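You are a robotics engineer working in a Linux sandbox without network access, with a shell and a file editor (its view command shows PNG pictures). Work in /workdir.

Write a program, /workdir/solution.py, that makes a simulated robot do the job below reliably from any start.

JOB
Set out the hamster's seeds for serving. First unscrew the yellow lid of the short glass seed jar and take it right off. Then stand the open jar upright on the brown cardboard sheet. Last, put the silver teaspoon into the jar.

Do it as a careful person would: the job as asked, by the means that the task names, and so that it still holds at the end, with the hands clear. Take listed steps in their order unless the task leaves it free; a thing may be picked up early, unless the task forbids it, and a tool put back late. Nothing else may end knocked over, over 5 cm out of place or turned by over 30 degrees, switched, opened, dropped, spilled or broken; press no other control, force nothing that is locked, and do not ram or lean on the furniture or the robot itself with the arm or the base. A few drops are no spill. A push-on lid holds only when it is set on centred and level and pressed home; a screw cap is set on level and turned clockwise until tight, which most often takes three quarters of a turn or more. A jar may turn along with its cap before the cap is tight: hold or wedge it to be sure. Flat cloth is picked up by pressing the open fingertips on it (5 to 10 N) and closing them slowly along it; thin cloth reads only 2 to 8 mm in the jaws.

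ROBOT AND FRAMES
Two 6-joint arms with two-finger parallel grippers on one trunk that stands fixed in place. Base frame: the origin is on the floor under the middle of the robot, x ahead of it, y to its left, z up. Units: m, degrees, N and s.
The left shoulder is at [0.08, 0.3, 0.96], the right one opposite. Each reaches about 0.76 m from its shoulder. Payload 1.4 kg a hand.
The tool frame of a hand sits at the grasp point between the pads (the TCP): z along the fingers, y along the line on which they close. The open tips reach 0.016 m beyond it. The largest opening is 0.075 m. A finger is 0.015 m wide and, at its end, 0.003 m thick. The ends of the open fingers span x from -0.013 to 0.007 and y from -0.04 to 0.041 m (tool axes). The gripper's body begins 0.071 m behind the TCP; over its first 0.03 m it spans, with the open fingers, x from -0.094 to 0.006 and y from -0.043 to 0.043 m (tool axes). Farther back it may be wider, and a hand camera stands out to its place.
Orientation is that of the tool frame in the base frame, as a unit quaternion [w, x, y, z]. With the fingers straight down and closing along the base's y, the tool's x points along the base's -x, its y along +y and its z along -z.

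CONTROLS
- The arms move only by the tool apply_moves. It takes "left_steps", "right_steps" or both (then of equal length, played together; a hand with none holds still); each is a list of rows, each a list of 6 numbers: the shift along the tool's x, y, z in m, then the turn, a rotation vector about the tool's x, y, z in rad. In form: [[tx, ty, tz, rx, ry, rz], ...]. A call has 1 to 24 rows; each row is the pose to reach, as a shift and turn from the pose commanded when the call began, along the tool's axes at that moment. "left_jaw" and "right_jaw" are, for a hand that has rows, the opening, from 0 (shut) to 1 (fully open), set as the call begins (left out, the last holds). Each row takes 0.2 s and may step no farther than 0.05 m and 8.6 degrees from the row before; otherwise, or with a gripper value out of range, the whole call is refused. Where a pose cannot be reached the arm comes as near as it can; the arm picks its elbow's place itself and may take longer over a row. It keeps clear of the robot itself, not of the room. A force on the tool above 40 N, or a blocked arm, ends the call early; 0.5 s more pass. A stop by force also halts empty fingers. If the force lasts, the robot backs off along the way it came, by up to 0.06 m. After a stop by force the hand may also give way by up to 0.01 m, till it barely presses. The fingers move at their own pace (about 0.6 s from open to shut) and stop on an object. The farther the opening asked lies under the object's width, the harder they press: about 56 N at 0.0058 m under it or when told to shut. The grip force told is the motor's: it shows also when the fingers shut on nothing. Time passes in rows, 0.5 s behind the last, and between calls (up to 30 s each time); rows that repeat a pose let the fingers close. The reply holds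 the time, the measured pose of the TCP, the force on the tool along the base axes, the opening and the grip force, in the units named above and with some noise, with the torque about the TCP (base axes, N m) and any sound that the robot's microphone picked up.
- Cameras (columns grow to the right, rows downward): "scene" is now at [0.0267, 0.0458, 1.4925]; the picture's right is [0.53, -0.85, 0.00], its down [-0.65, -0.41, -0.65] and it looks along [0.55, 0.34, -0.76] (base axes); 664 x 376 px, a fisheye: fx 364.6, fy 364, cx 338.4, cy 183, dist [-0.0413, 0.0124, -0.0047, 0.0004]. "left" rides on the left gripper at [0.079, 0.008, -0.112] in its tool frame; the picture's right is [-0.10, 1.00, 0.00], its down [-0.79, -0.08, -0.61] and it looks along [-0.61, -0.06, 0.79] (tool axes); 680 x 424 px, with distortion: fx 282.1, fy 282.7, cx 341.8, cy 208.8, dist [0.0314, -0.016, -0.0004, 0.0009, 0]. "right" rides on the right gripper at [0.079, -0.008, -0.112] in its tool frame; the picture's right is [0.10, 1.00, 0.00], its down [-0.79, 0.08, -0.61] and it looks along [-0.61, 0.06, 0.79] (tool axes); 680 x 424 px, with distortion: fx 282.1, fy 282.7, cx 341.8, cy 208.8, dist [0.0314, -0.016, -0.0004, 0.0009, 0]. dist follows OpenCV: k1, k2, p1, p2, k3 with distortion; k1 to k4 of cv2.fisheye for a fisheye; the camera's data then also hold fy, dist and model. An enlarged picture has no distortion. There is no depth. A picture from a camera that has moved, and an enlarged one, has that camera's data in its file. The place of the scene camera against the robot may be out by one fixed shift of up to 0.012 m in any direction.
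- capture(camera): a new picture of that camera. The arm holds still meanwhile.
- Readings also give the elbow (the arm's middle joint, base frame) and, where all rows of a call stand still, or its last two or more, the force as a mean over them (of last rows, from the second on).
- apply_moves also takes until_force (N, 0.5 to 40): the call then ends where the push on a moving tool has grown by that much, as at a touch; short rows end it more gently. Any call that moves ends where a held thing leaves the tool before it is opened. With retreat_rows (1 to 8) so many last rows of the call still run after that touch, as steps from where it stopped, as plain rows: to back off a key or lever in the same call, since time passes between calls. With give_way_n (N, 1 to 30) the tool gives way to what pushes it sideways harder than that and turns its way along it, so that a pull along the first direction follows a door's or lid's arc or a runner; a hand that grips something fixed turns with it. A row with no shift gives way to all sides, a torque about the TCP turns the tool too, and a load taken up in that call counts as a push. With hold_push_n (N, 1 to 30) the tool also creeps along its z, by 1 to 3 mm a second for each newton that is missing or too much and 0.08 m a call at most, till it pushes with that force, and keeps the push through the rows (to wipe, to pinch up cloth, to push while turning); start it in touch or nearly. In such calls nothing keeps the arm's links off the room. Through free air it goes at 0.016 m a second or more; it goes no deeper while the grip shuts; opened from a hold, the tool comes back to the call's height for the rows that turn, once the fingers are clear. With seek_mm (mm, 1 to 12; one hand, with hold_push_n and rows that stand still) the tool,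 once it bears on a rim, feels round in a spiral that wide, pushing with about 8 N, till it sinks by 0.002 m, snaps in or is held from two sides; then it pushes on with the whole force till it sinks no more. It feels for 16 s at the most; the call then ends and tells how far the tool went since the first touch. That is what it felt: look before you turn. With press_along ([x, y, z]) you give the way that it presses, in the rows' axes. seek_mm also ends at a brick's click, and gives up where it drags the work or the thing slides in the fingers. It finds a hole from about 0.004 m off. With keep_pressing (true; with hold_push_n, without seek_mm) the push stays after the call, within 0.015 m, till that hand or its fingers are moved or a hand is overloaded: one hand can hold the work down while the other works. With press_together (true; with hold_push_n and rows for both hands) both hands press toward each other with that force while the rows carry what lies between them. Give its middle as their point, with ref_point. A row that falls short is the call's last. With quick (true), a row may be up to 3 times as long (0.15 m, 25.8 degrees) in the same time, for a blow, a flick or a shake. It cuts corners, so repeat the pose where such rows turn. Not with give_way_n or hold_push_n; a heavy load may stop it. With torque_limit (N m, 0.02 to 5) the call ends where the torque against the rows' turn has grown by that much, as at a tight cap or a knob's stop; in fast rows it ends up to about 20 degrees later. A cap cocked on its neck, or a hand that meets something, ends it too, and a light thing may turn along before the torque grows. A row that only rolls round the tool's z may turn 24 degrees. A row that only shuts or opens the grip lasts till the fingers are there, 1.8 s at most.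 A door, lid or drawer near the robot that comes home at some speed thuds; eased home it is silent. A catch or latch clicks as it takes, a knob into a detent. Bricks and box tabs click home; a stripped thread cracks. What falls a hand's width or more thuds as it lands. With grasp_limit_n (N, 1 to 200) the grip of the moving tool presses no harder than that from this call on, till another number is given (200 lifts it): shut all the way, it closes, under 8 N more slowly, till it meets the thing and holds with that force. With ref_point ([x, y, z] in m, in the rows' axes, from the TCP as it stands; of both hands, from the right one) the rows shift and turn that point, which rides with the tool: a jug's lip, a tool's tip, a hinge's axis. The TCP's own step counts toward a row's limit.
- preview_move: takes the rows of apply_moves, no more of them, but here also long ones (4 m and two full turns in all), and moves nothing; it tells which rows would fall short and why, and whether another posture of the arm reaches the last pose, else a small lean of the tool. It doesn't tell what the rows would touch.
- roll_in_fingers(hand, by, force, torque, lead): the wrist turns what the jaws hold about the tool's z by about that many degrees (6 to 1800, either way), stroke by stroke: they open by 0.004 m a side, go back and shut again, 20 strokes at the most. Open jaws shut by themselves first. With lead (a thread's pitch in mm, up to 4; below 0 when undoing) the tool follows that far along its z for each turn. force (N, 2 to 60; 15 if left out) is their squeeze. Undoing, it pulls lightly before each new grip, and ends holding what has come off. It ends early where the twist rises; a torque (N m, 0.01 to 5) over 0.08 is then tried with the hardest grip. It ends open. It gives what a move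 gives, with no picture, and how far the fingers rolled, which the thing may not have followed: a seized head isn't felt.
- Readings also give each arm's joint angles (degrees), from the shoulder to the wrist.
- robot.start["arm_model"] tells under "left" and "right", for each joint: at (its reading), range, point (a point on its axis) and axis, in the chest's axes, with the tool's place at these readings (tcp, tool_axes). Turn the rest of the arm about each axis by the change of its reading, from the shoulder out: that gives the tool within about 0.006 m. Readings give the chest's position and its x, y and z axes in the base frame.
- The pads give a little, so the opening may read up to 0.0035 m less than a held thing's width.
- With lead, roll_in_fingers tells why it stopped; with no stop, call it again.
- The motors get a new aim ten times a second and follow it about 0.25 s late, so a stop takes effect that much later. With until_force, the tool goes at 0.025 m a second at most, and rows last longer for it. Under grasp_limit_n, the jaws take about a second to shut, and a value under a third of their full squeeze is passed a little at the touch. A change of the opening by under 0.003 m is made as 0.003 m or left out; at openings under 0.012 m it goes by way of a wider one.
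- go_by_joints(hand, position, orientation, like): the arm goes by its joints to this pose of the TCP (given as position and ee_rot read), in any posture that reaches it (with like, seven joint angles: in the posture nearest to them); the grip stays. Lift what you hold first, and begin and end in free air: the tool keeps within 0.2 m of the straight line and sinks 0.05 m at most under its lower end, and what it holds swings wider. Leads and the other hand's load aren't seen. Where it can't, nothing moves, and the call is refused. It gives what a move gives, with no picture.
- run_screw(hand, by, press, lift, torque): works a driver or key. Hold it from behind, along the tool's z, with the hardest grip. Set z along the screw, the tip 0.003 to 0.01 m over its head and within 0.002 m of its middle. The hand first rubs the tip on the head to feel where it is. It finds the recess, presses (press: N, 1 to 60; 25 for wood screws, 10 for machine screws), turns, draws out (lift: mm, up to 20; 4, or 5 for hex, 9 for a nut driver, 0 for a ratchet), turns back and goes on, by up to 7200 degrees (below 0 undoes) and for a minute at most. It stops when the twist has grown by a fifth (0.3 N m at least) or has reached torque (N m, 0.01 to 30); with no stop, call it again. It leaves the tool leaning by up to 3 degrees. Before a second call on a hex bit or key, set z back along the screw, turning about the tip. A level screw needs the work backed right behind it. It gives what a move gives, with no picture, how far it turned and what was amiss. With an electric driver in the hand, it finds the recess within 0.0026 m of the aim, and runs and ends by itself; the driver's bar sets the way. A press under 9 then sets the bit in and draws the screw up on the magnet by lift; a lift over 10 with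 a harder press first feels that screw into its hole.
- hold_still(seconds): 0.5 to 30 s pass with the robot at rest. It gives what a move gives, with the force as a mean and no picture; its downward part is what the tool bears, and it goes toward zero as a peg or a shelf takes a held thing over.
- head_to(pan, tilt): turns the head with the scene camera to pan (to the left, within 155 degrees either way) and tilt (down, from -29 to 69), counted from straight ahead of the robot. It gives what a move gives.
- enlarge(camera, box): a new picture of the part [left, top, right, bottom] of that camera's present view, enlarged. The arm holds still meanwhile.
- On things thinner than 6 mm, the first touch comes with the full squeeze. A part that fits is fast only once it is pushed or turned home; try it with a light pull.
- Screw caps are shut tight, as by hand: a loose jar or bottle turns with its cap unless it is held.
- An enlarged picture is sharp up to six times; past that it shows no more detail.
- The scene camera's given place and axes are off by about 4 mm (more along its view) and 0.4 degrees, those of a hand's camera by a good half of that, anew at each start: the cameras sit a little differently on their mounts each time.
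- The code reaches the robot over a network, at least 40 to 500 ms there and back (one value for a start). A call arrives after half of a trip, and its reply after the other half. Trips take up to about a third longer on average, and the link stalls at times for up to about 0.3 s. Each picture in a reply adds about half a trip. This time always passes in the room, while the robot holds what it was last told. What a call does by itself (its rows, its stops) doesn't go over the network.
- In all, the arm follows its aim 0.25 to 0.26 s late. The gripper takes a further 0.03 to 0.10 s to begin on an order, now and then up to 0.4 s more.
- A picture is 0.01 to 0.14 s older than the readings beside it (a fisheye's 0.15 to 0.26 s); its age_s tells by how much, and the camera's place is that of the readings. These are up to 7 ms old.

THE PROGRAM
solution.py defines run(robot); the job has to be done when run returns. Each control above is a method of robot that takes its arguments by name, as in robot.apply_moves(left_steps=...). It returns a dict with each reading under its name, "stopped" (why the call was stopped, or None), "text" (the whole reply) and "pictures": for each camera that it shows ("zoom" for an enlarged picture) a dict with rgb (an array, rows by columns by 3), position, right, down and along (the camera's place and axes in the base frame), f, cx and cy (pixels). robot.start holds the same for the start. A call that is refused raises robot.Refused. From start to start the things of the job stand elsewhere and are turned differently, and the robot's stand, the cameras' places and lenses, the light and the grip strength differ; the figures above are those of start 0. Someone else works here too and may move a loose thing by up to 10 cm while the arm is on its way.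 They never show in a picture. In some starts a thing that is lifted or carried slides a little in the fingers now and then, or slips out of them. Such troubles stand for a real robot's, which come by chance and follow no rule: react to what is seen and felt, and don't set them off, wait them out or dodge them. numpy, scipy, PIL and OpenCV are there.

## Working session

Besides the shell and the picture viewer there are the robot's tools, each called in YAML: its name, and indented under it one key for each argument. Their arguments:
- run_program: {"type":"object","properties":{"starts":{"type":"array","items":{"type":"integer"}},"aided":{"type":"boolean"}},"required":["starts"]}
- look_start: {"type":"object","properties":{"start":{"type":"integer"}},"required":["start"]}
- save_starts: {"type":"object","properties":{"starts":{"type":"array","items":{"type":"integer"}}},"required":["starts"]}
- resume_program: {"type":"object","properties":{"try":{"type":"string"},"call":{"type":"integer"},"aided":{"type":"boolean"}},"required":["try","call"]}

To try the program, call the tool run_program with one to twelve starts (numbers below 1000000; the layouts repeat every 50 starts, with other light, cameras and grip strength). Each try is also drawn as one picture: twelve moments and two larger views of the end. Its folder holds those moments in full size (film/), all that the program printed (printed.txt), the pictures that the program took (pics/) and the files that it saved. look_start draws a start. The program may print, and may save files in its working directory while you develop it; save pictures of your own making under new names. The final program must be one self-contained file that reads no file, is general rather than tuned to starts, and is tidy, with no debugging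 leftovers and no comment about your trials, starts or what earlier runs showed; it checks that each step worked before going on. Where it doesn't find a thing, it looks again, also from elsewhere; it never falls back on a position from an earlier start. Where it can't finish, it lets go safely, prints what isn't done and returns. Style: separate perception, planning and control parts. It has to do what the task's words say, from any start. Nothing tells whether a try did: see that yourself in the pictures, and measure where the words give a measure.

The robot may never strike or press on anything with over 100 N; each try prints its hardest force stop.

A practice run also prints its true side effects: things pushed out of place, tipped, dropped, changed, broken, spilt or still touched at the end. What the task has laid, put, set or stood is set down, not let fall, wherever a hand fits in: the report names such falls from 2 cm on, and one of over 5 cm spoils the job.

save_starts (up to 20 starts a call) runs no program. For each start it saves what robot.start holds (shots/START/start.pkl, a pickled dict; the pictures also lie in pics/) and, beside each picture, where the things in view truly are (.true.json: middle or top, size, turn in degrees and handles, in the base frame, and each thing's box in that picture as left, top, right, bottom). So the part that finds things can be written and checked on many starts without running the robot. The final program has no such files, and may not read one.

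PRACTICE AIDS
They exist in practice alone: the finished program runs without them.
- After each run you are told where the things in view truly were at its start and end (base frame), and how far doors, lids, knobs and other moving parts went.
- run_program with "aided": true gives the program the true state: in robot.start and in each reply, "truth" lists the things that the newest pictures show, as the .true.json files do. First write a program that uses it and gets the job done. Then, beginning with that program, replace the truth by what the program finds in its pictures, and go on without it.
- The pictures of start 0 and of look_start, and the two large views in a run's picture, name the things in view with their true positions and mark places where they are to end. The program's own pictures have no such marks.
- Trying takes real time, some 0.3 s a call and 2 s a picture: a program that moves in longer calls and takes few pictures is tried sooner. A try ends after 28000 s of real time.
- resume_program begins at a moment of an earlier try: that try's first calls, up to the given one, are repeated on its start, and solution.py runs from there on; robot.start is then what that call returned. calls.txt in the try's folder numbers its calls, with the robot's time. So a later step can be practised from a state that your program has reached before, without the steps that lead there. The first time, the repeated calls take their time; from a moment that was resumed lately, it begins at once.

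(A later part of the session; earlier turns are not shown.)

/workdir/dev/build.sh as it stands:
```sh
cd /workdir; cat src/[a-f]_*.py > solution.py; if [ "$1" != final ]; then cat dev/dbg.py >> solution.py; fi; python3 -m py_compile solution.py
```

run_program:
  starts: [229,250,251,252,253,254,255,256,257,258,259,270]
  aided: true

```text
start 229: the program ran to its end; ended at 279 s after 155 calls; force stops 0; side effects: none; picture: runs/043_start229/film.png
truly, at the start (base frame, m): seed jar middle [0.435, -0.143, 0.799], turned 69.0 degrees; cardboard offcut middle [0.389, 0.207, 0.752], turned -171.0 degrees; teaspoon middle [0.372, 0.082, 0.757], turned 135.0 degrees; seed jar lid middle [0.435, -0.143, 0.844], turned 69.0 degrees; direction lever middle [0.654, 0.261, 0.814], turned to -24.0 degrees (shut -24.0, open 24.0); speed dial middle [0.662, 0.313, 0.802], turned to 0.0 degrees (shut -120.0, open 120.0); belt switch middle [0.662, 0.368, 0.798], turned to -11.0 degrees (shut -11.0, open 11.0); lantern switch middle [0.662, 0.22, 0.798], turned to -11.0 degrees (shut -11.0, open 11.0); water dish middle [0.65, 0.13, 0.765], turned -90.0 degrees; lap reset button middle [0.714, 0.234, 0.814], slid to -0.0 (shut 0.0, open 0.002); sponge middle [0.65, 0.02, 0.766]; dusting brush middle [0.83, 0.302, 0.831], turned -91.0 degrees; brush pot middle [0.83, 0.32, 0.793], turned -90.0 degrees; red mini plate middle [0.747, 0.571, 0.808], turned -82.0 degrees
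truly, at the end (base frame, m): seed jar middle [0.391, 0.208, 0.803], turned 98.0 degrees; cardboard offcut middle [0.39, 0.207, 0.752], turned -171.0 degrees; teaspoon middle [0.395, 0.219, 0.829], turned -97.0 degrees; belt switch middle [0.662, 0.368, 0.798], turned to -11.0 degrees (shut -11.0, open 11.0); speed dial middle [0.662, 0.313, 0.802], turned to 0.0 degrees (shut -120.0, open 120.0); direction lever middle [0.654, 0.261, 0.814], turned to -24.0 degrees (shut -24.0, open 24.0)
truly, parts that move: direction lever turns from -24 (shut) to 24 (open) degrees: -24 at the start, -24 to -24 on the way, -24 at the end; speed dial turns from -120 (shut) to 120 (open) degrees: 0 at the start, 0 to 0 on the way, 0 at the end; belt switch turns from -11 (shut) to 11 (open) degrees: -11 at the start, -11 to -11 on the way, -11 at the end; lantern switch turns from -11 (shut) to 11 (open) degrees: -11 at the start, -11 to -11 on the way, -11 at the end; lap reset button slides from 0 (shut) to 2 (open) mm: -0 at the start, -0 to -0 on the way, -0 at the end; spray bottle trigger turns from 0 (shut) to 20 (open) degrees: -0 at the start, -0 to -0 on the way, -0 at the end
Done: the open jar stands on the cardboard sheet with the teaspoon in it.

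start 250: the program ran to its end; ended at 458 s after 276 calls; force stops 0; side effects: none; picture: runs/043_start250/film.png
truly, at the start (base frame, m): seed jar middle [0.601, -0.068, 0.799], turned -46.0 degrees; cardboard offcut middle [0.539, 0.235, 0.752], turned 58.0 degrees; teaspoon middle [0.49, 0.062, 0.757], turned 117.0 degrees; seed jar lid middle [0.601, -0.068, 0.844], turned -46.0 degrees; lantern switch middle [0.712, 0.27, 0.798], turned to -11.0 degrees (shut -11.0, open 11.0); speed dial middle [0.712, 0.363, 0.802], turned to 0.0 degrees (shut -120.0, open 120.0); water dish middle [0.7, 0.18, 0.765], turned -90.0 degrees; lap reset button middle [0.764, 0.284, 0.814], slid to -0.0 (shut 0.0, open 0.002); sponge middle [0.7, 0.07, 0.766]
truly, at the end (base frame, m): seed jar middle [0.547, 0.226, 0.803], turned 3.0 degrees; cardboard offcut middle [0.539, 0.235, 0.752], turned 58.0 degrees; teaspoon middle [0.55, 0.239, 0.828], turned -85.0 degrees
truly, parts that move: lantern switch turns from -11 (shut) to 11 (open) degrees: -11 at the start, -11 to -11 on the way, -11 at the end; speed dial turns from -120 (shut) to 120 (open) degrees: 0 at the start, 0 to 0 on the way, 0 at the end; lap reset button slides from 0 (shut) to 2 (open) mm: -0 at the start, -0 to -0 on the way, -0 at the end; spray bottle trigger turns from 0 (shut) to 20 (open) degrees: -0 at the start, -0 to -0 on the way, -0 at the end; direction lever turns from -24 (shut) to 24 (open) degrees: -24 at the start, -24 to -24 on the way, -24 at the end; belt switch turns from -11 (shut) to 11 (open) degrees: -11 at the start, -11 to -11 on the way, -11 at the end
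Starting over, as the spoon is not where it was.
Done: the open jar stands on the cardboard sheet with the teaspoon in it.

start 251: the program ran to its end; ended at 659 s after 329 calls; force stops 0; side effects: none; picture: runs/043_start251/film.png
truly, at the start (base frame, m): seed jar middle [0.437, -0.096, 0.799], turned 16.0 degrees; cardboard offcut middle [0.481, 0.274, 0.752], turned -9.0 degrees; teaspoon middle [0.538, -0.015, 0.757], turned -172.0 degrees; seed jar lid middle [0.437, -0.096, 0.844], turned 16.0 degrees; lantern switch middle [0.712, 0.27, 0.798], turned to -11.0 degrees (shut -11.0, open 11.0); speed dial middle [0.712, 0.363, 0.802], turned to 0.0 degrees (shut -120.0, open 120.0); water dish middle [0.7, 0.18, 0.765], turned -90.0 degrees; lap reset button middle [0.764, 0.284, 0.814], slid to -0.0 (shut 0.0, open 0.002); sponge middle [0.7, 0.07, 0.766]
truly, at the end (base frame, m): seed jar middle [0.486, 0.271, 0.803], turned 59.0 degrees; cardboard offcut middle [0.481, 0.274, 0.752], turned -9.0 degrees; teaspoon middle [0.495, 0.28, 0.832], turned -41.0 degrees
truly, parts that move: lantern switch turns from -11 (shut) to 11 (open) degrees: -11 at the start, -11 to -11 on the way, -11 at the end; speed dial turns from -120 (shut) to 120 (open) degrees: 0 at the start, 0 to 0 on the way, 0 at the end; lap reset button slides from 0 (shut) to 2 (open) mm: -0 at the start, -0 to -0 on the way, -0 at the end; spray bottle trigger turns from 0 (shut) to 20 (open) degrees: -0 at the start, -0 to -0 on the way, -0 at the end; direction lever turns from -24 (shut) to 24 (open) degrees: -24 at the start, -24 to -24 on the way, -24 at the end; belt switch turns from -11 (shut) to 11 (open) degrees: -11 at the start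, -11 to -11 on the way, -11 at the end
Starting over, as the jar has slid in the fingers.
Starting over, as the spoon slipped out of the left hand.
Starting over, as the spoon slipped out of the left hand.
Starting over, as the spoon slipped out of the right hand.
Done: the open jar stands on the cardboard sheet with the teaspoon in it.

start 252: the program ran to its end; ended at 373 s after 211 calls; force stops 0; side effects: none; picture: runs/043_start252/film.png
truly, at the start (base frame, m): seed jar middle [0.618, -0.142, 0.799], turned -81.0 degrees; cardboard offcut middle [0.566, 0.234, 0.752], turned -45.0 degrees; teaspoon middle [0.478, -0.008, 0.757], turned 113.0 degrees; seed jar lid middle [0.618, -0.142, 0.844], turned -81.0 degrees; direction lever middle [0.754, 0.261, 0.814], turned to -24.0 degrees (shut -24.0, open 24.0); speed dial middle [0.762, 0.313, 0.802], turned to 0.0 degrees (shut -120.0, open 120.0); belt switch middle [0.762, 0.368, 0.798], turned to -11.0 degrees (shut -11.0, open 11.0); lantern switch middle [0.762, 0.22, 0.798], turned to -11.0 degrees (shut -11.0, open 11.0); water dish middle [0.75, 0.13, 0.765], turned -90.0 degrees; lap reset button middle [0.814, 0.234, 0.814], slid to -0.0 (shut 0.0, open 0.002)
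truly, at the end (base frame, m): seed jar middle [0.57, 0.235, 0.803], turned -41.0 degrees; cardboard offcut middle [0.566, 0.234, 0.752], turned -45.0 degrees; teaspoon middle [0.578, 0.243, 0.829], turned -134.0 degrees
truly, parts that move: direction lever turns from -24 (shut) to 24 (open) degrees: -24 at the start, -24 to -24 on the way, -24 at the end; speed dial turns from -120 (shut) to 120 (open) degrees: 0 at the start, 0 to 0 on the way, 0 at the end; belt switch turns from -11 (shut) to 11 (open) degrees: -11 at the start, -11 to -11 on the way, -11 at the end; lantern switch turns from -11 (shut) to 11 (open) degrees: -11 at the start, -11 to -11 on the way, -11 at the end; lap reset button slides from 0 (shut) to 2 (open) mm: -0 at the start, -0 to -0 on the way, -0 at the end; spray bottle trigger turns from 0 (shut) to 20 (open) degrees: -0 at the start, -0 to -0 on the way, -0 at the end
Done: the open jar stands on the cardboard sheet with the teaspoon in it.

start 253: the program ran to its end; ended at 343 s after 200 calls; force stops 0; side effects: none; picture: runs/043_start253/film.png
truly, at the start (base frame, m): seed jar middle [0.588, -0.108, 0.799], turned 161.0 degrees; cardboard offcut middle [0.487, 0.227, 0.752], turned 118.0 degrees; teaspoon middle [0.475, 0.063, 0.757], turned -135.0 degrees; seed jar lid middle [0.588, -0.108, 0.844], turned 161.0 degrees; direction lever middle [0.704, 0.261, 0.814], turned to -24.0 degrees (shut -24.0, open 24.0); speed dial middle [0.712, 0.313, 0.802], turned to 0.0 degrees (shut -120.0, open 120.0); belt switch middle [0.712, 0.368, 0.798], turned to -11.0 degrees (shut -11.0, open 11.0); lantern switch middle [0.712, 0.22, 0.798], turned to -11.0 degrees (shut -11.0, open 11.0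); water dish middle [0.7, 0.13, 0.765], turned -90.0 degrees; lap reset button middle [0.764, 0.234, 0.814], slid to -0.0 (shut 0.0, open 0.002); sponge middle [0.7, 0.02, 0.766]
truly, at the end (base frame, m): seed jar middle [0.495, 0.228, 0.803], turned -147.0 degrees; cardboard offcut middle [0.487, 0.227, 0.752], turned 118.0 degrees; teaspoon middle [0.493, 0.216, 0.832], turned 106.0 degrees
truly, parts that move: direction lever turns from -24 (shut) to 24 (open) degrees: -24 at the start, -24 to -24 on the way, -24 at the end; speed dial turns from -120 (shut) to 120 (open) degrees: 0 at the start, 0 to 0 on the way, 0 at the end; belt switch turns from -11 (shut) to 11 (open) degrees: -11 at the start, -11 to -11 on the way, -11 at the end; lantern switch turns from -11 (shut) to 11 (open) degrees: -11 at the start, -11 to -11 on the way, -11 at the end; lap reset button slides from 0 (shut) to 2 (open) mm: -0 at the start, -0 to -0 on the way, -0 at the end; spray bottle trigger turns from 0 (shut) to 20 (open) degrees: -0 at the start, -0 to -0 on the way, -0 at the end
Done: the open jar stands on the cardboard sheet with the teaspoon in it.

start 254: the program ran to its end; ended at 378 s after 213 calls; force stops 0; side effects: none; picture: runs/043_start254/film.png
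truly, at the start (base frame, m): seed jar middle [0.492, -0.077, 0.799], turned 94.0 degrees; cardboard offcut middle [0.504, 0.111, 0.752], turned 126.0 degrees; teaspoon middle [0.642, -0.047, 0.757], turned -156.0 degrees; seed jar lid middle [0.492, -0.077, 0.844], turned 94.0 degrees; direction lever middle [0.754, 0.311, 0.814], turned to -24.0 degrees (shut -24.0, open 24.0); lantern switch middle [0.762, 0.27, 0.798], turned to -11.0 degrees (shut -11.0, open 11.0); speed dial middle [0.762, 0.363, 0.802], turned to 0.0 degrees (shut -120.0, open 120.0); water dish middle [0.75, 0.18, 0.765], turned -90.0 degrees; lap reset button middle [0.814, 0.284, 0.814], slid to -0.0 (shut 0.0, open 0.002); sponge middle [0.75, 0.07, 0.766]
truly, at the end (base frame, m): seed jar middle [0.512, 0.111, 0.803], turned 114.0 degrees; cardboard offcut middle [0.504, 0.111, 0.752], turned 126.0 degrees; teaspoon middle [0.52, 0.102, 0.835], turned 144.0 degrees
truly, parts that move: direction lever turns from -24 (shut) to 24 (open) degrees: -24 at the start, -24 to -24 on the way, -24 at the end; lantern switch turns from -11 (shut) to 11 (open) degrees: -11 at the start, -11 to -11 on the way, -11 at the end; speed dial turns from -120 (shut) to 120 (open) degrees: 0 at the start, 0 to 0 on the way, 0 at the end; lap reset button slides from 0 (shut) to 2 (open) mm: -0 at the start, -0 to -0 on the way, -0 at the end; belt switch turns from -11 (shut) to 11 (open) degrees: -11 at the start, -11 to -11 on the way, -11 at the end; spray bottle trigger turns from 0 (shut) to 20 (open) degrees: -0 at the start, -0 to -0 on the way, -0 at the end
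Done: the open jar stands on the cardboard sheet with the teaspoon in it.

start 255: the program ran to its end; ended at 257 s after 155 calls; force stops 0; side effects: none; picture: runs/043_start255/film.png
truly, at the start (base frame, m): seed jar middle [0.473, -0.101, 0.799], turned -133.0 degrees; cardboard offcut middle [0.536, 0.173, 0.752], turned 19.0 degrees; teaspoon middle [0.542, 0.026, 0.757], turned 8.0 degrees; seed jar lid middle [0.473, -0.101, 0.844], turned -133.0 degrees; lantern switch middle [0.712, 0.27, 0.798], turned to -11.0 degrees (shut -11.0, open 11.0); speed dial middle [0.712, 0.363, 0.802], turned to 0.0 degrees (shut -120.0, open 120.0); water dish middle [0.7, 0.18, 0.765], turned -90.0 degrees; lap reset button middle [0.764, 0.284, 0.814], slid to -0.0 (shut 0.0, open 0.002); sponge middle [0.7, 0.07, 0.766]
truly, at the end (base frame, m): seed jar middle [0.537, 0.176, 0.803], turned -103.0 degrees; cardboard offcut middle [0.536, 0.173, 0.752], turned 19.0 degrees; teaspoon middle [0.538, 0.162, 0.833], turned 103.0 degrees
truly, parts that move: lantern switch turns from -11 (shut) to 11 (open) degrees: -11 at the start, -11 to -11 on the way, -11 at the end; speed dial turns from -120 (shut) to 120 (open) degrees: 0 at the start, 0 to 0 on the way, 0 at the end; lap reset button slides from 0 (shut) to 2 (open) mm: -0 at the start, -0 to -0 on the way, -0 at the end; direction lever turns from -24 (shut) to 24 (open) degrees: -24 at the start, -24 to -24 on the way, -24 at the end; belt switch turns from -11 (shut) to 11 (open) degrees: -11 at the start, -11 to -11 on the way, -11 at the end; spray bottle trigger turns from 0 (shut) to 20 (open) degrees: -0 at the start, -0 to -0 on the way, -0 at the end
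Done: the open jar stands on the cardboard sheet with the teaspoon in it.

start 256: the program ran to its end; ended at 462 s after 232 calls; force stops 0; side effects: none; picture: runs/043_start256/film.png
truly, at the start (base frame, m): seed jar middle [0.62, -0.109, 0.799], turned 13.0 degrees; cardboard offcut middle [0.508, 0.114, 0.752], turned 104.0 degrees; teaspoon middle [0.5, -0.054, 0.757], turned -59.0 degrees; seed jar lid middle [0.62, -0.109, 0.844], turned 13.0 degrees; direction lever middle [0.754, 0.261, 0.814], turned to -24.0 degrees (shut -24.0, open 24.0); speed dial middle [0.762, 0.313, 0.802], turned to 0.0 degrees (shut -120.0, open 120.0); belt switch middle [0.762, 0.368, 0.798], turned to -11.0 degrees (shut -11.0, open 11.0); lantern switch middle [0.762, 0.22, 0.798], turned to -11.0 degrees (shut -11.0, open 11.0); water dish middle [0.75, 0.13, 0.765], turned -90.0 degrees; lap reset button middle [0.814, 0.234, 0.814], slid to -0.0 (shut 0.0, open 0.002)
truly, at the end (base frame, m): seed jar middle [0.507, 0.119, 0.803], turned 37.0 degrees; cardboard offcut middle [0.508, 0.114, 0.752], turned 104.0 degrees; teaspoon middle [0.519, 0.113, 0.835], turned 167.0 degrees
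truly, parts that move: direction lever turns from -24 (shut) to 24 (open) degrees: -24 at the start, -24 to -24 on the way, -24 at the end; speed dial turns from -120 (shut) to 120 (open) degrees: 0 at the start, 0 to 0 on the way, 0 at the end; belt switch turns from -11 (shut) to 11 (open) degrees: -11 at the start, -11 to -11 on the way, -11 at the end; lantern switch turns from -11 (shut) to 11 (open) degrees: -11 at the start, -11 to -11 on the way, -11 at the end; lap reset button slides from 0 (shut) to 2 (open) mm: -0 at the start, -0 to -0 on the way, -0 at the end; spray bottle trigger turns from 0 (shut) to 20 (open) degrees: -0 at the start, -0 to -0 on the way, -0 at the end
Starting over, as the spoon is not where it was.
Done: the open jar stands on the cardboard sheet with the teaspoon in it.

start 257: the program ran to its end; ended at 335 s after 205 calls; force stops 0; side effects: none; picture: runs/043_start257/film.png
truly, at the start (base frame, m): seed jar middle [0.398, -0.063, 0.799], turned 118.0 degrees; cardboard offcut middle [0.497, 0.162, 0.752], turned 16.0 degrees; teaspoon middle [0.485, -0.071, 0.757], turned -102.0 degrees; seed jar lid middle [0.398, -0.063, 0.844], turned 118.0 degrees; direction lever middle [0.654, 0.261, 0.814], turned to -24.0 degrees (shut -24.0, open 24.0); speed dial middle [0.662, 0.313, 0.802], turned to 0.0 degrees (shut -120.0, open 120.0); belt switch middle [0.662, 0.368, 0.798], turned to -11.0 degrees (shut -11.0, open 11.0); lantern switch middle [0.662, 0.22, 0.798], turned to -11.0 degrees (shut -11.0, open 11.0); water dish middle [0.65, 0.13, 0.765], turned -90.0 degrees; lap reset button middle [0.714, 0.234, 0.814], slid to -0.0 (shut 0.0, open 0.002); sponge middle [0.65, 0.02,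 0.766]; dusting brush middle [0.83, 0.302, 0.831], turned -91.0 degrees; brush pot middle [0.83, 0.32, 0.793], turned -90.0 degrees; red mini plate middle [0.747, 0.571, 0.808], turned -82.0 degrees
truly, at the end (base frame, m): seed jar middle [0.497, 0.165, 0.803], turned 132.0 degrees; cardboard offcut middle [0.497, 0.162, 0.752], turned 16.0 degrees; teaspoon middle [0.499, 0.152, 0.831], turned 106.0 degrees; seed jar lid middle [0.387, -0.14, 0.757], turned 30.0 degrees; belt switch middle [0.662, 0.368, 0.798], turned to -11.0 degrees (shut -11.0, open 11.0); speed dial middle [0.662, 0.313, 0.802], turned to 0.0 degrees (shut -120.0, open 120.0); direction lever middle [0.654, 0.261, 0.814], turned to -24.0 degrees (shut -24.0, open 24.0)
truly, parts that move: direction lever turns from -24 (shut) to 24 (open) degrees: -24 at the start, -24 to -24 on the way, -24 at the end; speed dial turns from -120 (shut) to 120 (open) degrees: 0 at the start, 0 to 0 on the way, 0 at the end; belt switch turns from -11 (shut) to 11 (open) degrees: -11 at the start, -11 to -11 on the way, -11 at the end; lantern switch turns from -11 (shut) to 11 (open) degrees: -11 at the start, -11 to -11 on the way, -11 at the end; lap reset button slides from 0 (shut) to 2 (open) mm: -0 at the start, -0 to -0 on the way, -0 at the end; spray bottle trigger turns from 0 (shut) to 20 (open) degrees: -0 at the start, -0 to -0 on the way, -0 at the end
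Done: the open jar stands on the cardboard sheet with the teaspoon in it.

start 258: the program ran to its end; ended at 345 s after 216 calls; force stops 0; side effects: none; picture: runs/043_start258/film.png
truly, at the start (base frame, m): seed jar middle [0.655, -0.148, 0.799], turned -116.0 degrees; cardboard offcut middle [0.56, 0.091, 0.752], turned -141.0 degrees; teaspoon middle [0.519, -0.08, 0.757], turned -45.0 degrees; seed jar lid middle [0.655, -0.148, 0.844], turned -116.0 degrees; direction lever middle [0.754, 0.261, 0.814], turned to -24.0 degrees (shut -24.0, open 24.0); speed dial middle [0.762, 0.313, 0.802], turned to 0.0 degrees (shut -120.0, open 120.0); lantern switch middle [0.762, 0.22, 0.798], turned to -11.0 degrees (shut -11.0, open 11.0); water dish middle [0.75, 0.13, 0.765], turned -90.0 degrees; lap reset button middle [0.814, 0.234, 0.814], slid to -0.0 (shut 0.0, open 0.002)
truly, at the end (base frame, m): seed jar middle [0.565, 0.097, 0.803], turned -84.0 degrees; cardboard offcut middle [0.56, 0.091, 0.752], turned -141.0 degrees; teaspoon middle [0.552, 0.104, 0.833], turned -30.0 degrees
truly, parts that move: direction lever turns from -24 (shut) to 24 (open) degrees: -24 at the start, -24 to -24 on the way, -24 at the end; speed dial turns from -120 (shut) to 120 (open) degrees: 0 at the start, 0 to 0 on the way, 0 at the end; lantern switch turns from -11 (shut) to 11 (open) degrees: -11 at the start, -11 to -11 on the way, -11 at the end; lap reset button slides from 0 (shut) to 2 (open) mm: -0 at the start, -0 to -0 on the way, -0 at the end; spray bottle trigger turns from 0 (shut) to 20 (open) degrees: -0 at the start, -0 to -0 on the way, -0 at the end; belt switch turns from -11 (shut) to 11 (open) degrees: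 -11 at the start, -11 to -11 on the way, -11 at the end
Starting over, as the spoon is not where it was.
Done: the open jar stands on the cardboard sheet with the teaspoon in it.

start 259: the program ran to its end; ended at 381 s after 193 calls; force stops 0; side effects: none; picture: runs/043_start259/film.png
truly, at the start (base frame, m): seed jar middle [0.524, -0.132, 0.799], turned 173.0 degrees; cardboard offcut middle [0.467, 0.171, 0.752], turned 64.0 degrees; teaspoon middle [0.483, 0.02, 0.757], turned -137.0 degrees; seed jar lid middle [0.524, -0.132, 0.844], turned 173.0 degrees; direction lever middle [0.704, 0.261, 0.814], turned to -24.0 degrees (shut -24.0, open 24.0); speed dial middle [0.712, 0.313, 0.802], turned to 0.0 degrees (shut -120.0, open 120.0); lantern switch middle [0.712, 0.22, 0.798], turned to -11.0 degrees (shut -11.0, open 11.0); water dish middle [0.7, 0.13, 0.765], turned -90.0 degrees; lap reset button middle [0.764, 0.234, 0.814], slid to -0.0 (shut 0.0, open 0.002); sponge middle [0.7, 0.02, 0.766]
truly, at the end (base frame, m): seed jar middle [0.468, 0.17, 0.803], turned -158.0 degrees; cardboard offcut middle [0.467, 0.171, 0.752], turned 64.0 degrees; teaspoon middle [0.463, 0.18, 0.829], turned -49.0 degrees
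truly, parts that move: direction lever turns from -24 (shut) to 24 (open) degrees: -24 at the start, -24 to -24 on the way, -24 at the end; speed dial turns from -120 (shut) to 120 (open) degrees: 0 at the start, 0 to 0 on the way, 0 at the end; lantern switch turns from -11 (shut) to 11 (open) degrees: -11 at the start, -11 to -11 on the way, -11 at the end; lap reset button slides from 0 (shut) to 2 (open) mm: -0 at the start, -0 to -0 on the way, -0 at the end; spray bottle trigger turns from 0 (shut) to 20 (open) degrees: -0 at the start, -0 to -0 on the way, -0 at the end; belt switch turns from -11 (shut) to 11 (open) degrees: -11 at the start, -11 to -11 on the way, -11 at the end
Done: the open jar stands on the cardboard sheet with the teaspoon in it.

start 270: the program ran to its end; ended at 352 s after 203 calls; force stops 0; side effects: none; picture: runs/043_start270/film.png
truly, at the start (base frame, m): seed jar middle [0.531, -0.108, 0.799], turned 13.0 degrees; cardboard offcut middle [0.619, 0.277, 0.752], turned 46.0 degrees; teaspoon middle [0.671, -0.064, 0.757], turned -115.0 degrees; seed jar lid middle [0.531, -0.108, 0.844], turned 13.0 degrees; direction lever middle [0.754, 0.311, 0.814], turned to -24.0 degrees (shut -24.0, open 24.0); lantern switch middle [0.762, 0.27, 0.798], turned to -11.0 degrees (shut -11.0, open 11.0); speed dial middle [0.762, 0.363, 0.802], turned to 0.0 degrees (shut -120.0, open 120.0); water dish middle [0.75, 0.18, 0.765], turned -90.0 degrees; lap reset button middle [0.814, 0.284, 0.814], slid to -0.0 (shut 0.0, open 0.002); sponge middle [0.75, 0.07, 0.766]
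truly, at the end (base frame, m): seed jar middle [0.62, 0.276, 0.803], turned 51.0 degrees; cardboard offcut middle [0.619, 0.277, 0.752], turned 45.0 degrees; teaspoon middle [0.621, 0.261, 0.836], turned 111.0 degrees; seed jar lid middle [0.488, 0.105, 0.757], turned -40.0 degrees
truly, parts that move: direction lever turns from -24 (shut) to 24 (open) degrees: -24 at the start, -24 to -24 on the way, -24 at the end; lantern switch turns from -11 (shut) to 11 (open) degrees: -11 at the start, -11 to -11 on the way, -11 at the end; speed dial turns from -120 (shut) to 120 (open) degrees: 0 at the start, 0 to 0 on the way, 0 at the end; lap reset button slides from 0 (shut) to 2 (open) mm: -0 at the start, -0 to -0 on the way, -0 at the end; spray bottle trigger turns from 0 (shut) to 20 (open) degrees: -0 at the start, -0 to -0 on the way, -0 at the end; belt switch turns from -11 (shut) to 11 (open) degrees: -11 at the start, -11 to -11 on the way, -11 at the end
Starting over, as the spoon is not where it was.
Done: the open jar stands on the cardboard sheet with the teaspoon in it.
```

```bash
cd /workdir && grep -B3 -E "^!! (aim_spoon|lay_down|take_spoon|insert_spoon) the spoon slipped" runs/043_start251/log.txt | grep -E "^ #" | sed -E 's/ d\[[^]]*\]//; s/jar\[[^ ]* [^ ]* [^ ]* //' | cut -c1-230 | head -14; grep -E "^== take" runs/043_start251/log.txt
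```

```text
 #172 325s L=6 p[472 20 785] h39 F[-4 2 -2] T-0.07 w7.0 spoon[452 4 777]y-142t11  
 #173 329s L=24 p[514 71 851] h22 F[0 1 0] T0.03 w0.9 spoon[522 60 757]y-139t18 stopped in row 9 (left hand): the held thing left the tool; the commanded pose is now the measured one ['stopped in row 9 (left hand): the held thing 
 #194 371s L=2 L_jaw=0.0 gl=20.0 p[527 73 765] h39 F[1 -1 5] T-0.02 w6.4 spoon[519 63 757]y-137t15  
 #195 374s L=6 p[525 74 791] h40 F[0 0 0] T-0.02 w0.0 spoon[520 67 757]y-138t18 stopped in row 6 (left hand): the held thing left the tool; the commanded pose is now the measured one ['stopped in row 6 (left hand): the held thing 
 #249 492s R=6 p[478 -16 795] h-36 F[4 2 -2] T0.02 w6.7 spoon[458 -1 786]y146t18  
 #250 495s R=24 p[510 77 823] h-9 F[-5 -5 0] T0.01 w0.0 spoon[500 74 757]y169t5 stopped in row 10 (right hand): the held thing left the tool; the commanded pose is now the measured one ['stopped in row 10 (right hand): the held th
== take_spoon ('right', np.float64(0.005), 0, 70, True)
== take_spoon ('left', np.float64(-0.033), 0, 90, True)
== take_spoon ('left', np.float64(-0.02), 0, 70, True)
== take_spoon ('left', np.float64(0.005), 0, 70, True)
== take_spoon ('right', np.float64(-0.033), 0, 90, True)
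== take_spoon ('left', np.float64(-0.02), 0, 70, True)
== take_spoon ('right', np.float64(-0.033), 0, 90, True)
```

```bash
cd /workdir && sh dev/build.sh final && wc -l solution.py && awk 'length>120{print FILENAME": "FNR}' solution.py; grep -n -i -E "truth|open\(|pickle|imwrite|debug|TODO|trial|start [0-9]|aided" solution.py | cut -c1-140; python3 -m pyflakes solution.py 2>&1 | head; sed -n 1,45p solution.py; grep -n "#" solution.py | grep -v "# ====\|# ----" | sed -E 's/^([0-9]+):.*# /\1 /' | cut -c1-130
```

```text
2035 solution.py
468:    def open(self):
1489:    def jar_is_open(self):
python3.13: No module named pyflakes
"""Open the seed jar, stand it on the cardboard sheet and put the teaspoon into it."""
import contextlib
import copy
import functools
import heapq
import itertools
from collections import namedtuple

import cv2
import numpy as np
from scipy import ndimage
from scipy.spatial.transform import Rotation, Slerp

# Sizes of the things of the job (m); heights count from the surface they stand on.
JAR_RADIUS, JAR_HEIGHT, JAR_WAIST = 0.033, 0.098, 0.055
LID_RADIUS, LID_BOTTOM, LID_TOP = 0.028, 0.086, 0.101
COLLAR_RADIUS, COLLAR_HEIGHT = 0.026, 0.0835  # the yellow ring that stays on the jar's neck
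SHEET_SIZE, SHEET_THICKNESS = np.array([0.132, 0.106]), 0.004
SPOON_PROFILE = np.array([  # place along the spoon, half width, height
    (-0.069, 0.003, 0.003), (-0.05, 0.0045, 0.002), (-0.035, 0.004, 0.0045), (-0.02, 0.003, 0.0075),
    (0.0, 0.0022, 0.0115), (0.022, 0.002, 0.0125), (0.028, 0.008, 0.011), (0.036, 0.013, 0.01),
    (0.046, 0.0145, 0.0095), (0.058, 0.0118, 0.009), (0.069, 0.004, 0.0085)])
BOWL, SPOON_TIP = np.array([0.046, 0.0, 0.007]), np.array([0.069, 0.0, 0.0085])
SPOON_ENDS = np.array([(-0.045, 0.0, 0.007), BOWL])
USUAL_TABLE_HEIGHT = 0.75
JAW_SPAN = 0.075
HANDS = ("left", "right")
UP = np.array([0.0, 0.0, 1.0])


class Trouble(Exception):
    """A step could not be done."""


# ======================================================================= geometry

Pose = namedtuple("Pose", "p R")


def turn(vector):
    return cv2.Rodrigues(np.asarray(vector, float))[0]


def turn_vector(matrix):
    return Rotation.from_matrix(matrix).as_rotvec()
14 Sizes of the things of the job (m); heights count from the surface they stand on.
17 the yellow ring that stays on the jar's neck
19 place along the spoon, half width, height
259 convex parts of each thing in its own frame, whose origin is on the surface it stands on
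465 how far each pixel sees before something hides the rest
600 their edges are full of detail too
672 a border: on the thing, in the picture, and how far off
673 A fitted belief, its distance from the old one in standard deviations, and the share met of each outline in view.
875 Where a hand stops to look on its way to a grip: so far back along the fingers, and so far up.
882 places along the spoon, the surest first
884 a held thing and its pose in the tool frame
885 the lid is swung between two headings
886 the spoon's axes as it goes into the jar, and how deep
891 upright cylinders (x, y, top, radius) that cover a standing thing
1012 hands and poses of grips that came to nothing, and are not to be tried again
1305 with the jaws closer than this, the thing is not in them
1306 degrees by which a moving joint trails its aim
1323 of the scene camera, at its latest picture
1476 pan and tilt
1477 of a hand that looks over the table
1484 a part of the scene around the jar, and its view without the spoon
1485 when it last left the hand
1677 in all, and in a row without so much as a grip being tried
1686 hands whose fingers are around something
1687 the hand and pose of the grip that is being tried
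1688 for less, the shut jar is worth moving
1709 the same twice running casts doubt on the arm
1940 the hand was higher than believed, so its camera has misjudged the distance
2002 held by its edges, or rolled onto its faces
```

run_program:
  starts: [30,31,32,33,34,35,36,37,38,39]

```text
start 30: the program ran to its end; ended at 377 s after 222 calls; force stops 0; side effects: none; picture: runs/044_start30/film.png
truly, at the start (base frame, m): seed jar middle [0.495, -0.079, 0.799], turned 179.0 degrees; cardboard offcut middle [0.521, 0.287, 0.752], turned -41.0 degrees; teaspoon middle [0.548, 0.037, 0.757], turned -136.0 degrees; seed jar lid middle [0.495, -0.079, 0.844], turned 179.0 degrees; direction lever middle [0.754, 0.311, 0.814], turned to -24.0 degrees (shut -24.0, open 24.0); lantern switch middle [0.762, 0.27, 0.798], turned to -11.0 degrees (shut -11.0, open 11.0); speed dial middle [0.762, 0.363, 0.802], turned to 0.0 degrees (shut -120.0, open 120.0); water dish middle [0.75, 0.18, 0.765], turned -90.0 degrees; lap reset button middle [0.814, 0.284, 0.814], slid to -0.0 (shut 0.0, open 0.002); sponge middle [0.75, 0.07, 0.766]
truly, at the end (base frame, m): seed jar middle [0.524, 0.281, 0.803], turned -135.0 degrees; cardboard offcut middle [0.521, 0.287, 0.752], turned -41.0 degrees; teaspoon middle [0.528, 0.274, 0.828], turned 100.0 degrees
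truly, parts that move: direction lever turns from -24 (shut) to 24 (open) degrees: -24 at the start, -24 to -24 on the way, -24 at the end; lantern switch turns from -11 (shut) to 11 (open) degrees: -11 at the start, -11 to -11 on the way, -11 at the end; speed dial turns from -120 (shut) to 120 (open) degrees: 0 at the start, 0 to 0 on the way, 0 at the end; lap reset button slides from 0 (shut) to 2 (open) mm: -0 at the start, -0 to -0 on the way, -0 at the end; belt switch turns from -11 (shut) to 11 (open) degrees: -11 at the start, -11 to -11 on the way, -11 at the end
Starting over, as the jar slipped out of the left hand.
Starting over, as the spoon is not where it was.
Done: the open jar stands on the cardboard sheet with the teaspoon in it.

start 31: the program ran to its end; ended at 357 s after 213 calls; force stops 0; side effects: none; picture: runs/044_start31/film.png
truly, at the start (base frame, m): seed jar middle [0.659, -0.127, 0.799], turned -112.0 degrees; cardboard offcut middle [0.592, 0.217, 0.752], turned 118.0 degrees; teaspoon middle [0.504, -0.051, 0.757], turned 26.0 degrees; seed jar lid middle [0.659, -0.127, 0.844], turned -112.0 degrees; direction lever middle [0.754, 0.261, 0.814], turned to -24.0 degrees (shut -24.0, open 24.0); speed dial middle [0.762, 0.313, 0.802], turned to 0.0 degrees (shut -120.0, open 120.0); belt switch middle [0.762, 0.368, 0.798], turned to -11.0 degrees (shut -11.0, open 11.0); lantern switch middle [0.762, 0.22, 0.798], turned to -11.0 degrees (shut -11.0, open 11.0); water dish middle [0.75, 0.13, 0.765], turned -90.0 degrees; lap reset button middle [0.814, 0.234, 0.814], slid to -0.0 (shut 0.0, open 0.002)
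truly, at the end (base frame, m): seed jar middle [0.596, 0.216, 0.803], turned -73.0 degrees; cardboard offcut middle [0.592, 0.217, 0.752], turned 118.0 degrees; teaspoon middle [0.601, 0.205, 0.832], turned 126.0 degrees
truly, parts that move: direction lever turns from -24 (shut) to 24 (open) degrees: -24 at the start, -24 to -24 on the way, -24 at the end; speed dial turns from -120 (shut) to 120 (open) degrees: 0 at the start, 0 to 0 on the way, 0 at the end; belt switch turns from -11 (shut) to 11 (open) degrees: -11 at the start, -11 to -11 on the way, -11 at the end; lantern switch turns from -11 (shut) to 11 (open) degrees: -11 at the start, -11 to -11 on the way, -11 at the end; lap reset button slides from 0 (shut) to 2 (open) mm: -0 at the start, -0 to -0 on the way, -0 at the end; spray bottle trigger turns from 0 (shut) to 20 (open) degrees: -0 at the start, -0 to -0 on the way, -0 at the end
Done: the open jar stands on the cardboard sheet with the teaspoon in it.

start 32: the program ran to its end; ended at 505 s after 254 calls; force stops 0; side effects: none; picture: runs/044_start32/film.png
truly, at the start (base frame, m): seed jar middle [0.577, -0.188, 0.799], turned -129.0 degrees; cardboard offcut middle [0.6, 0.175, 0.752], turned 23.0 degrees; teaspoon middle [0.598, -0.096, 0.757], turned -166.0 degrees; seed jar lid middle [0.577, -0.188, 0.844], turned -129.0 degrees; direction lever middle [0.754, 0.211, 0.814], turned to -24.0 degrees (shut -24.0, open 24.0); belt switch middle [0.762, 0.318, 0.798], turned to -11.0 degrees (shut -11.0, open 11.0); speed dial middle [0.762, 0.263, 0.802], turned to 0.0 degrees (shut -120.0, open 120.0); lantern switch middle [0.762, 0.17, 0.798], turned to -11.0 degrees (shut -11.0, open 11.0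); water dish middle [0.75, 0.08, 0.765], turned -90.0 degrees; lap reset button middle [0.814, 0.184, 0.814], slid to -0.0 (shut 0.0, open 0.002)
truly, at the end (base frame, m): seed jar middle [0.604, 0.174, 0.803], turned -89.0 degrees; cardboard offcut middle [0.6, 0.175, 0.752], turned 23.0 degrees; teaspoon middle [0.607, 0.161, 0.835], turned 93.0 degrees; seed jar lid middle [0.52, 0.277, 0.757], turned -157.0 degrees
truly, parts that move: direction lever turns from -24 (shut) to 24 (open) degrees: -24 at the start, -24 to -24 on the way, -24 at the end; belt switch turns from -11 (shut) to 11 (open) degrees: -11 at the start, -11 to -11 on the way, -11 at the end; speed dial turns from -120 (shut) to 120 (open) degrees: 0 at the start, 0 to 0 on the way, 0 at the end; lantern switch turns from -11 (shut) to 11 (open) degrees: -11 at the start, -11 to -11 on the way, -11 at the end; lap reset button slides from 0 (shut) to 2 (open) mm: -0 at the start, -0 to -0 on the way, -0 at the end; spray bottle trigger turns from 0 (shut) to 20 (open) degrees: -0 at the start, -0 to -0 on the way, -0 at the end
Starting over, as the spoon is not where it was.
Done: the open jar stands on the cardboard sheet with the teaspoon in it.

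start 33: the program ran to its end; ended at 396 s after 249 calls; force stops 0; side effects: none; picture: runs/044_start33/film.png
truly, at the start (base frame, m): seed jar middle [0.664, -0.05, 0.799], turned -112.0 degrees; cardboard offcut middle [0.587, 0.299, 0.752], turned 115.0 degrees; teaspoon middle [0.55, 0.039, 0.757], turned 95.0 degrees; seed jar lid middle [0.664, -0.05, 0.844], turned -112.0 degrees; lantern switch middle [0.762, 0.27, 0.798], turned to -11.0 degrees (shut -11.0, open 11.0); speed dial middle [0.762, 0.363, 0.802], turned to 0.0 degrees (shut -120.0, open 120.0); water dish middle [0.75, 0.18, 0.765], turned -90.0 degrees; lap reset button middle [0.814, 0.284, 0.814], slid to -0.0 (shut 0.0, open 0.002); sponge middle [0.75, 0.07, 0.766]
truly, at the end (base frame, m): seed jar middle [0.587, 0.301, 0.803], turned -74.0 degrees; cardboard offcut middle [0.587, 0.299, 0.752], turned 115.0 degrees; teaspoon middle [0.582, 0.288, 0.832], turned 99.0 degrees
truly, parts that move: lantern switch turns from -11 (shut) to 11 (open) degrees: -11 at the start, -11 to -11 on the way, -11 at the end; speed dial turns from -120 (shut) to 120 (open) degrees: 0 at the start, 0 to 0 on the way, 0 at the end; lap reset button slides from 0 (shut) to 2 (open) mm: -0 at the start, -0 to -0 on the way, -0 at the end; spray bottle trigger turns from 0 (shut) to 20 (open) degrees: -0 at the start, -0 to -0 on the way, -0 at the end; direction lever turns from -24 (shut) to 24 (open) degrees: -24 at the start, -24 to -24 on the way, -24 at the end; belt switch turns from -11 (shut) to 11 (open) degrees: -11 at the start, -11 to -11 on the way, -11 at the end
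Starting over, as the spoon slipped out of the left hand.
Done: the open jar stands on the cardboard sheet with the teaspoon in it.

start 34: the program ran to its end; ended at 488 s after 305 calls; force stops 0; side effects: none; picture: runs/044_start34/film.png
truly, at the start (base frame, m): seed jar middle [0.601, -0.065, 0.799], turned 146.0 degrees; cardboard offcut middle [0.475, 0.157, 0.752], turned -65.0 degrees; teaspoon middle [0.517, -0.053, 0.757], turned 87.0 degrees; seed jar lid middle [0.601, -0.065, 0.844], turned 146.0 degrees; speed dial middle [0.762, 0.313, 0.802], turned to 0.0 degrees (shut -120.0, open 120.0); lantern switch middle [0.762, 0.22, 0.798], turned to -11.0 degrees (shut -11.0, open 11.0); water dish middle [0.75, 0.13, 0.765], turned -90.0 degrees; lap reset button middle [0.814, 0.234, 0.814], slid to -0.0 (shut 0.0, open 0.002)
truly, at the end (base frame, m): seed jar middle [0.48, 0.162, 0.803], turned -177.0 degrees; cardboard offcut middle [0.475, 0.157, 0.752], turned -65.0 degrees; teaspoon middle [0.486, 0.172, 0.828], turned -110.0 degrees
truly, parts that move: speed dial turns from -120 (shut) to 120 (open) degrees: 0 at the start, 0 to 0 on the way, 0 at the end; lantern switch turns from -11 (shut) to 11 (open) degrees: -11 at the start, -11 to -11 on the way, -11 at the end; lap reset button slides from 0 (shut) to 2 (open) mm: -0 at the start, -0 to -0 on the way, -0 at the end; direction lever turns from -24 (shut) to 24 (open) degrees: -24 at the start, -24 to -24 on the way, -24 at the end; spray bottle trigger turns from 0 (shut) to 20 (open) degrees: -0 at the start, -0 to -0 on the way, -0 at the end; belt switch turns from -11 (shut) to 11 (open) degrees: -11 at the start, -11 to -11 on the way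, -11 at the end
Starting over, as the spoon slipped out of the left hand.
Done: the open jar stands on the cardboard sheet with the teaspoon in it.

start 35: the program ran to its end; ended at 292 s after 186 calls; force stops 0; side effects: none; picture: runs/044_start35/film.png
truly, at the start (base frame, m): seed jar middle [0.523, -0.055, 0.799], turned -104.0 degrees; cardboard offcut middle [0.484, 0.199, 0.752], turned 171.0 degrees; teaspoon middle [0.387, -0.069, 0.757], turned -145.0 degrees; direction lever middle [0.654, 0.261, 0.814], turned to -24.0 degrees (shut -24.0, open 24.0); seed jar lid middle [0.523, -0.055, 0.844], turned -104.0 degrees; speed dial middle [0.662, 0.313, 0.802], turned to 0.0 degrees (shut -120.0, open 120.0); belt switch middle [0.662, 0.368, 0.798], turned to -11.0 degrees (shut -11.0, open 11.0); lantern switch middle [0.662, 0.22, 0.798], turned to -11.0 degrees (shut -11.0, open 11.0); water dish middle [0.65, 0.13, 0.765], turned -90.0 degrees; lap reset button middle [0.714, 0.234, 0.814], slid to -0.0 (shut 0.0, open 0.002); sponge middle [0.65, 0.02, 0.766]; dusting brush middle [0.83, 0.302, 0.831], turned -91.0 degrees; brush pot middle [0.83, 0.32, 0.793], turned -90.0 degrees
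truly, at the end (base frame, m): seed jar middle [0.487, 0.205, 0.803], turned -73.0 degrees; cardboard offcut middle [0.485, 0.199, 0.752], turned 171.0 degrees; teaspoon middle [0.487, 0.215, 0.829], turned -100.0 degrees; belt switch middle [0.662, 0.368, 0.798], turned to -11.0 degrees (shut -11.0, open 11.0); speed dial middle [0.662, 0.313, 0.802], turned to 0.0 degrees (shut -120.0, open 120.0); direction lever middle [0.654, 0.261, 0.814], turned to -24.0 degrees (shut -24.0, open 24.0)
truly, parts that move: direction lever turns from -24 (shut) to 24 (open) degrees: -24 at the start, -24 to -24 on the way, -24 at the end; speed dial turns from -120 (shut) to 120 (open) degrees: 0 at the start, 0 to 0 on the way, 0 at the end; belt switch turns from -11 (shut) to 11 (open) degrees: -11 at the start, -11 to -11 on the way, -11 at the end; lantern switch turns from -11 (shut) to 11 (open) degrees: -11 at the start, -11 to -11 on the way, -11 at the end; lap reset button slides from 0 (shut) to 2 (open) mm: -0 at the start, -0 to -0 on the way, -0 at the end; spray bottle trigger turns from 0 (shut) to 20 (open) degrees: -0 at the start, -0 to -0 on the way, -0 at the end
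Done: the open jar stands on the cardboard sheet with the teaspoon in it.

start 36: the program ran to its end; ended at 326 s after 196 calls; force stops 0; side effects: none; picture: runs/044_start36/film.png
truly, at the start (base frame, m): seed jar middle [0.447, -0.075, 0.799], turned 5.0 degrees; cardboard offcut middle [0.46, 0.073, 0.752], turned 172.0 degrees; teaspoon middle [0.531, -0.117, 0.757], turned 105.0 degrees; seed jar lid middle [0.447, -0.075, 0.844], turned 5.0 degrees; direction lever middle [0.704, 0.261, 0.814], turned to -24.0 degrees (shut -24.0, open 24.0); speed dial middle [0.712, 0.313, 0.802], turned to 0.0 degrees (shut -120.0, open 120.0); belt switch middle [0.712, 0.368, 0.798], turned to -11.0 degrees (shut -11.0, open 11.0); lantern switch middle [0.712, 0.22, 0.798], turned to -11.0 degrees (shut -11.0, open 11.0); water dish middle [0.7, 0.13, 0.765], turned -90.0 degrees; lap reset button middle [0.764, 0.234, 0.814], slid to -0.0 (shut 0.0, open 0.002); sponge middle [0.7, 0.02, 0.766]
truly, at the end (base frame, m): seed jar middle [0.46, 0.078, 0.803], turned 19.0 degrees; cardboard offcut middle [0.46, 0.073, 0.752], turned 172.0 degrees; teaspoon middle [0.454, 0.09, 0.833], turned -68.0 degrees
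truly, parts that move: direction lever turns from -24 (shut) to 24 (open) degrees: -24 at the start, -24 to -24 on the way, -24 at the end; speed dial turns from -120 (shut) to 120 (open) degrees: 0 at the start, 0 to 0 on the way, 0 at the end; belt switch turns from -11 (shut) to 11 (open) degrees: -11 at the start, -11 to -11 on the way, -11 at the end; lantern switch turns from -11 (shut) to 11 (open) degrees: -11 at the start, -11 to -11 on the way, -11 at the end; lap reset button slides from 0 (shut) to 2 (open) mm: -0 at the start, -0 to -0 on the way, -0 at the end
Starting over, as the spoon is not where it was.
Done: the open jar stands on the cardboard sheet with the teaspoon in it.

start 37: the program ran to its end; ended at 259 s after 157 calls; force stops 0; side effects: none; picture: runs/044_start37/film.png
truly, at the start (base frame, m): seed jar middle [0.448, -0.203, 0.799], turned -158.0 degrees; cardboard offcut middle [0.422, 0.157, 0.752], turned -156.0 degrees; teaspoon middle [0.376, -0.046, 0.757], turned 127.0 degrees; seed jar lid middle [0.448, -0.203, 0.844], turned -158.0 degrees; belt switch middle [0.662, 0.318, 0.798], turned to -11.0 degrees (shut -11.0, open 11.0); speed dial middle [0.662, 0.263, 0.802], turned to 0.0 degrees (shut -120.0, open 120.0); direction lever middle [0.654, 0.211, 0.814], turned to -24.0 degrees (shut -24.0, open 24.0); lantern switch middle [0.662, 0.17, 0.798], turned to -11.0 degrees (shut -11.0, open 11.0); lap reset button middle [0.714, 0.184, 0.814], slid to -0.0 (shut 0.0, open 0.002); water dish middle [0.65, 0.08, 0.765], turned -90.0 degrees; sponge middle [0.65, -0.03, 0.766]; cardboard mini crate middle [0.704, 0.58, 0.763], turned -54.0 degrees; dusting brush middle [0.83, 0.252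, 0.831], turned -91.0 degrees; brush pot middle [0.83, 0.27, 0.793], turned -90.0 degrees
truly, at the end (base frame, m): seed jar middle [0.421, 0.16, 0.803], turned -119.0 degrees; cardboard offcut middle [0.422, 0.157, 0.752], turned -156.0 degrees; teaspoon middle [0.415, 0.169, 0.828], turned -56.0 degrees; seed jar lid middle [0.544, -0.15, 0.757], turned 123.0 degrees; belt switch middle [0.662, 0.318, 0.798], turned to -11.0 degrees (shut -11.0, open 11.0); speed dial middle [0.662, 0.263, 0.802], turned to 0.0 degrees (shut -120.0, open 120.0)
truly, parts that move: belt switch turns from -11 (shut) to 11 (open) degrees: -11 at the start, -11 to -11 on the way, -11 at the end; speed dial turns from -120 (shut) to 120 (open) degrees: 0 at the start, 0 to 0 on the way, 0 at the end; direction lever turns from -24 (shut) to 24 (open) degrees: -24 at the start, -24 to -24 on the way, -24 at the end; lantern switch turns from -11 (shut) to 11 (open) degrees: -11 at the start, -11 to -11 on the way, -11 at the end; lap reset button slides from 0 (shut) to 2 (open) mm: -0 at the start, -0 to -0 on the way, -0 at the end; spray bottle trigger turns from 0 (shut) to 20 (open) degrees: -0 at the start, -0 to -0 on the way, -0 at the end
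Done: the open jar stands on the cardboard sheet with the teaspoon in it.

start 38: the program ran to its end; ended at 507 s after 288 calls; force stops 0; side effects: none; picture: runs/044_start38/film.png
truly, at the start (base frame, m): seed jar middle [0.657, -0.081, 0.799], turned -152.0 degrees; cardboard offcut middle [0.481, 0.183, 0.752], turned 89.0 degrees; teaspoon middle [0.538, -0.056, 0.757], turned -102.0 degrees; seed jar lid middle [0.657, -0.081, 0.844], turned -152.0 degrees; direction lever middle [0.754, 0.311, 0.814], turned to -24.0 degrees (shut -24.0, open 24.0); lantern switch middle [0.762, 0.27, 0.798], turned to -11.0 degrees (shut -11.0, open 11.0); speed dial middle [0.762, 0.363, 0.802], turned to 0.0 degrees (shut -120.0, open 120.0); belt switch middle [0.762, 0.418, 0.798], turned to -11.0 degrees (shut -11.0, open 11.0); water dish middle [0.75, 0.18, 0.765], turned -90.0 degrees; lap reset button middle [0.814, 0.284, 0.814], slid to -0.0 (shut 0.0, open 0.002); sponge middle [0.75, 0.07, 0.766]
truly, at the end (base frame, m): seed jar middle [0.515, 0.091, 0.803], turned -132.0 degrees; cardboard offcut middle [0.515, 0.091, 0.752], turned 87.0 degrees; teaspoon middle [0.513, 0.078, 0.833], turned 107.0 degrees
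truly, parts that move: direction lever turns from -24 (shut) to 24 (open) degrees: -24 at the start, -24 to -24 on the way, -24 at the end; lantern switch turns from -11 (shut) to 11 (open) degrees: -11 at the start, -11 to -11 on the way, -11 at the end; speed dial turns from -120 (shut) to 120 (open) degrees: 0 at the start, 0 to 0 on the way, 0 at the end; belt switch turns from -11 (shut) to 11 (open) degrees: -11 at the start, -11 to -11 on the way, -11 at the end; lap reset button slides from 0 (shut) to 2 (open) mm: -0 at the start, -0 to -0 on the way, -0 at the end; spray bottle trigger turns from 0 (shut) to 20 (open) degrees: -0 at the start, -0 to -0 on the way, -0 at the end
Done: the open jar stands on the cardboard sheet with the teaspoon in it.

start 39: the program ran to its end; ended at 319 s after 197 calls; force stops 0; side effects: none; picture: runs/044_start39/film.png
truly, at the start (base frame, m): seed jar middle [0.546, -0.055, 0.799], turned -2.0 degrees; cardboard offcut middle [0.487, 0.168, 0.752], turned 21.0 degrees; teaspoon middle [0.401, -0.026, 0.757], turned -28.0 degrees; direction lever middle [0.654, 0.261, 0.814], turned to -24.0 degrees (shut -24.0, open 24.0); speed dial middle [0.662, 0.313, 0.802], turned to 0.0 degrees (shut -120.0, open 120.0); belt switch middle [0.662, 0.368, 0.798], turned to -11.0 degrees (shut -11.0, open 11.0); seed jar lid middle [0.546, -0.055, 0.844], turned -2.0 degrees; lantern switch middle [0.662, 0.22, 0.798], turned to -11.0 degrees (shut -11.0, open 11.0); water dish middle [0.65, 0.13, 0.765], turned -90.0 degrees; lap reset button middle [0.714, 0.234, 0.814], slid to -0.0 (shut 0.0, open 0.002); sponge middle [0.65, 0.02, 0.766]; dusting brush middle [0.83, 0.302, 0.831], turned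 -91.0 degrees; brush pot middle [0.83, 0.32, 0.793], turned -90.0 degrees
truly, at the end (base frame, m): seed jar middle [0.491, 0.168, 0.803], turned 23.0 degrees; cardboard offcut middle [0.487, 0.168, 0.752], turned 21.0 degrees; teaspoon middle [0.49, 0.155, 0.831], turned 103.0 degrees; belt switch middle [0.662, 0.368, 0.798], turned to -11.0 degrees (shut -11.0, open 11.0); speed dial middle [0.662, 0.313, 0.802], turned to 0.0 degrees (shut -120.0, open 120.0); direction lever middle [0.654, 0.261, 0.814], turned to -24.0 degrees (shut -24.0, open 24.0)
truly, parts that move: direction lever turns from -24 (shut) to 24 (open) degrees: -24 at the start, -24 to -24 on the way, -24 at the end; speed dial turns from -120 (shut) to 120 (open) degrees: 0 at the start, 0 to 0 on the way, 0 at the end; belt switch turns from -11 (shut) to 11 (open) degrees: -11 at the start, -11 to -11 on the way, -11 at the end; lantern switch turns from -11 (shut) to 11 (open) degrees: -11 at the start, -11 to -11 on the way, -11 at the end; lap reset button slides from 0 (shut) to 2 (open) mm: -0 at the start, -0 to -0 on the way, -0 at the end; spray bottle trigger turns from 0 (shut) to 20 (open) degrees: -0 at the start, -0 to -0 on the way, -0 at the end
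Done: the open jar stands on the cardboard sheet with the teaspoon in it.
```

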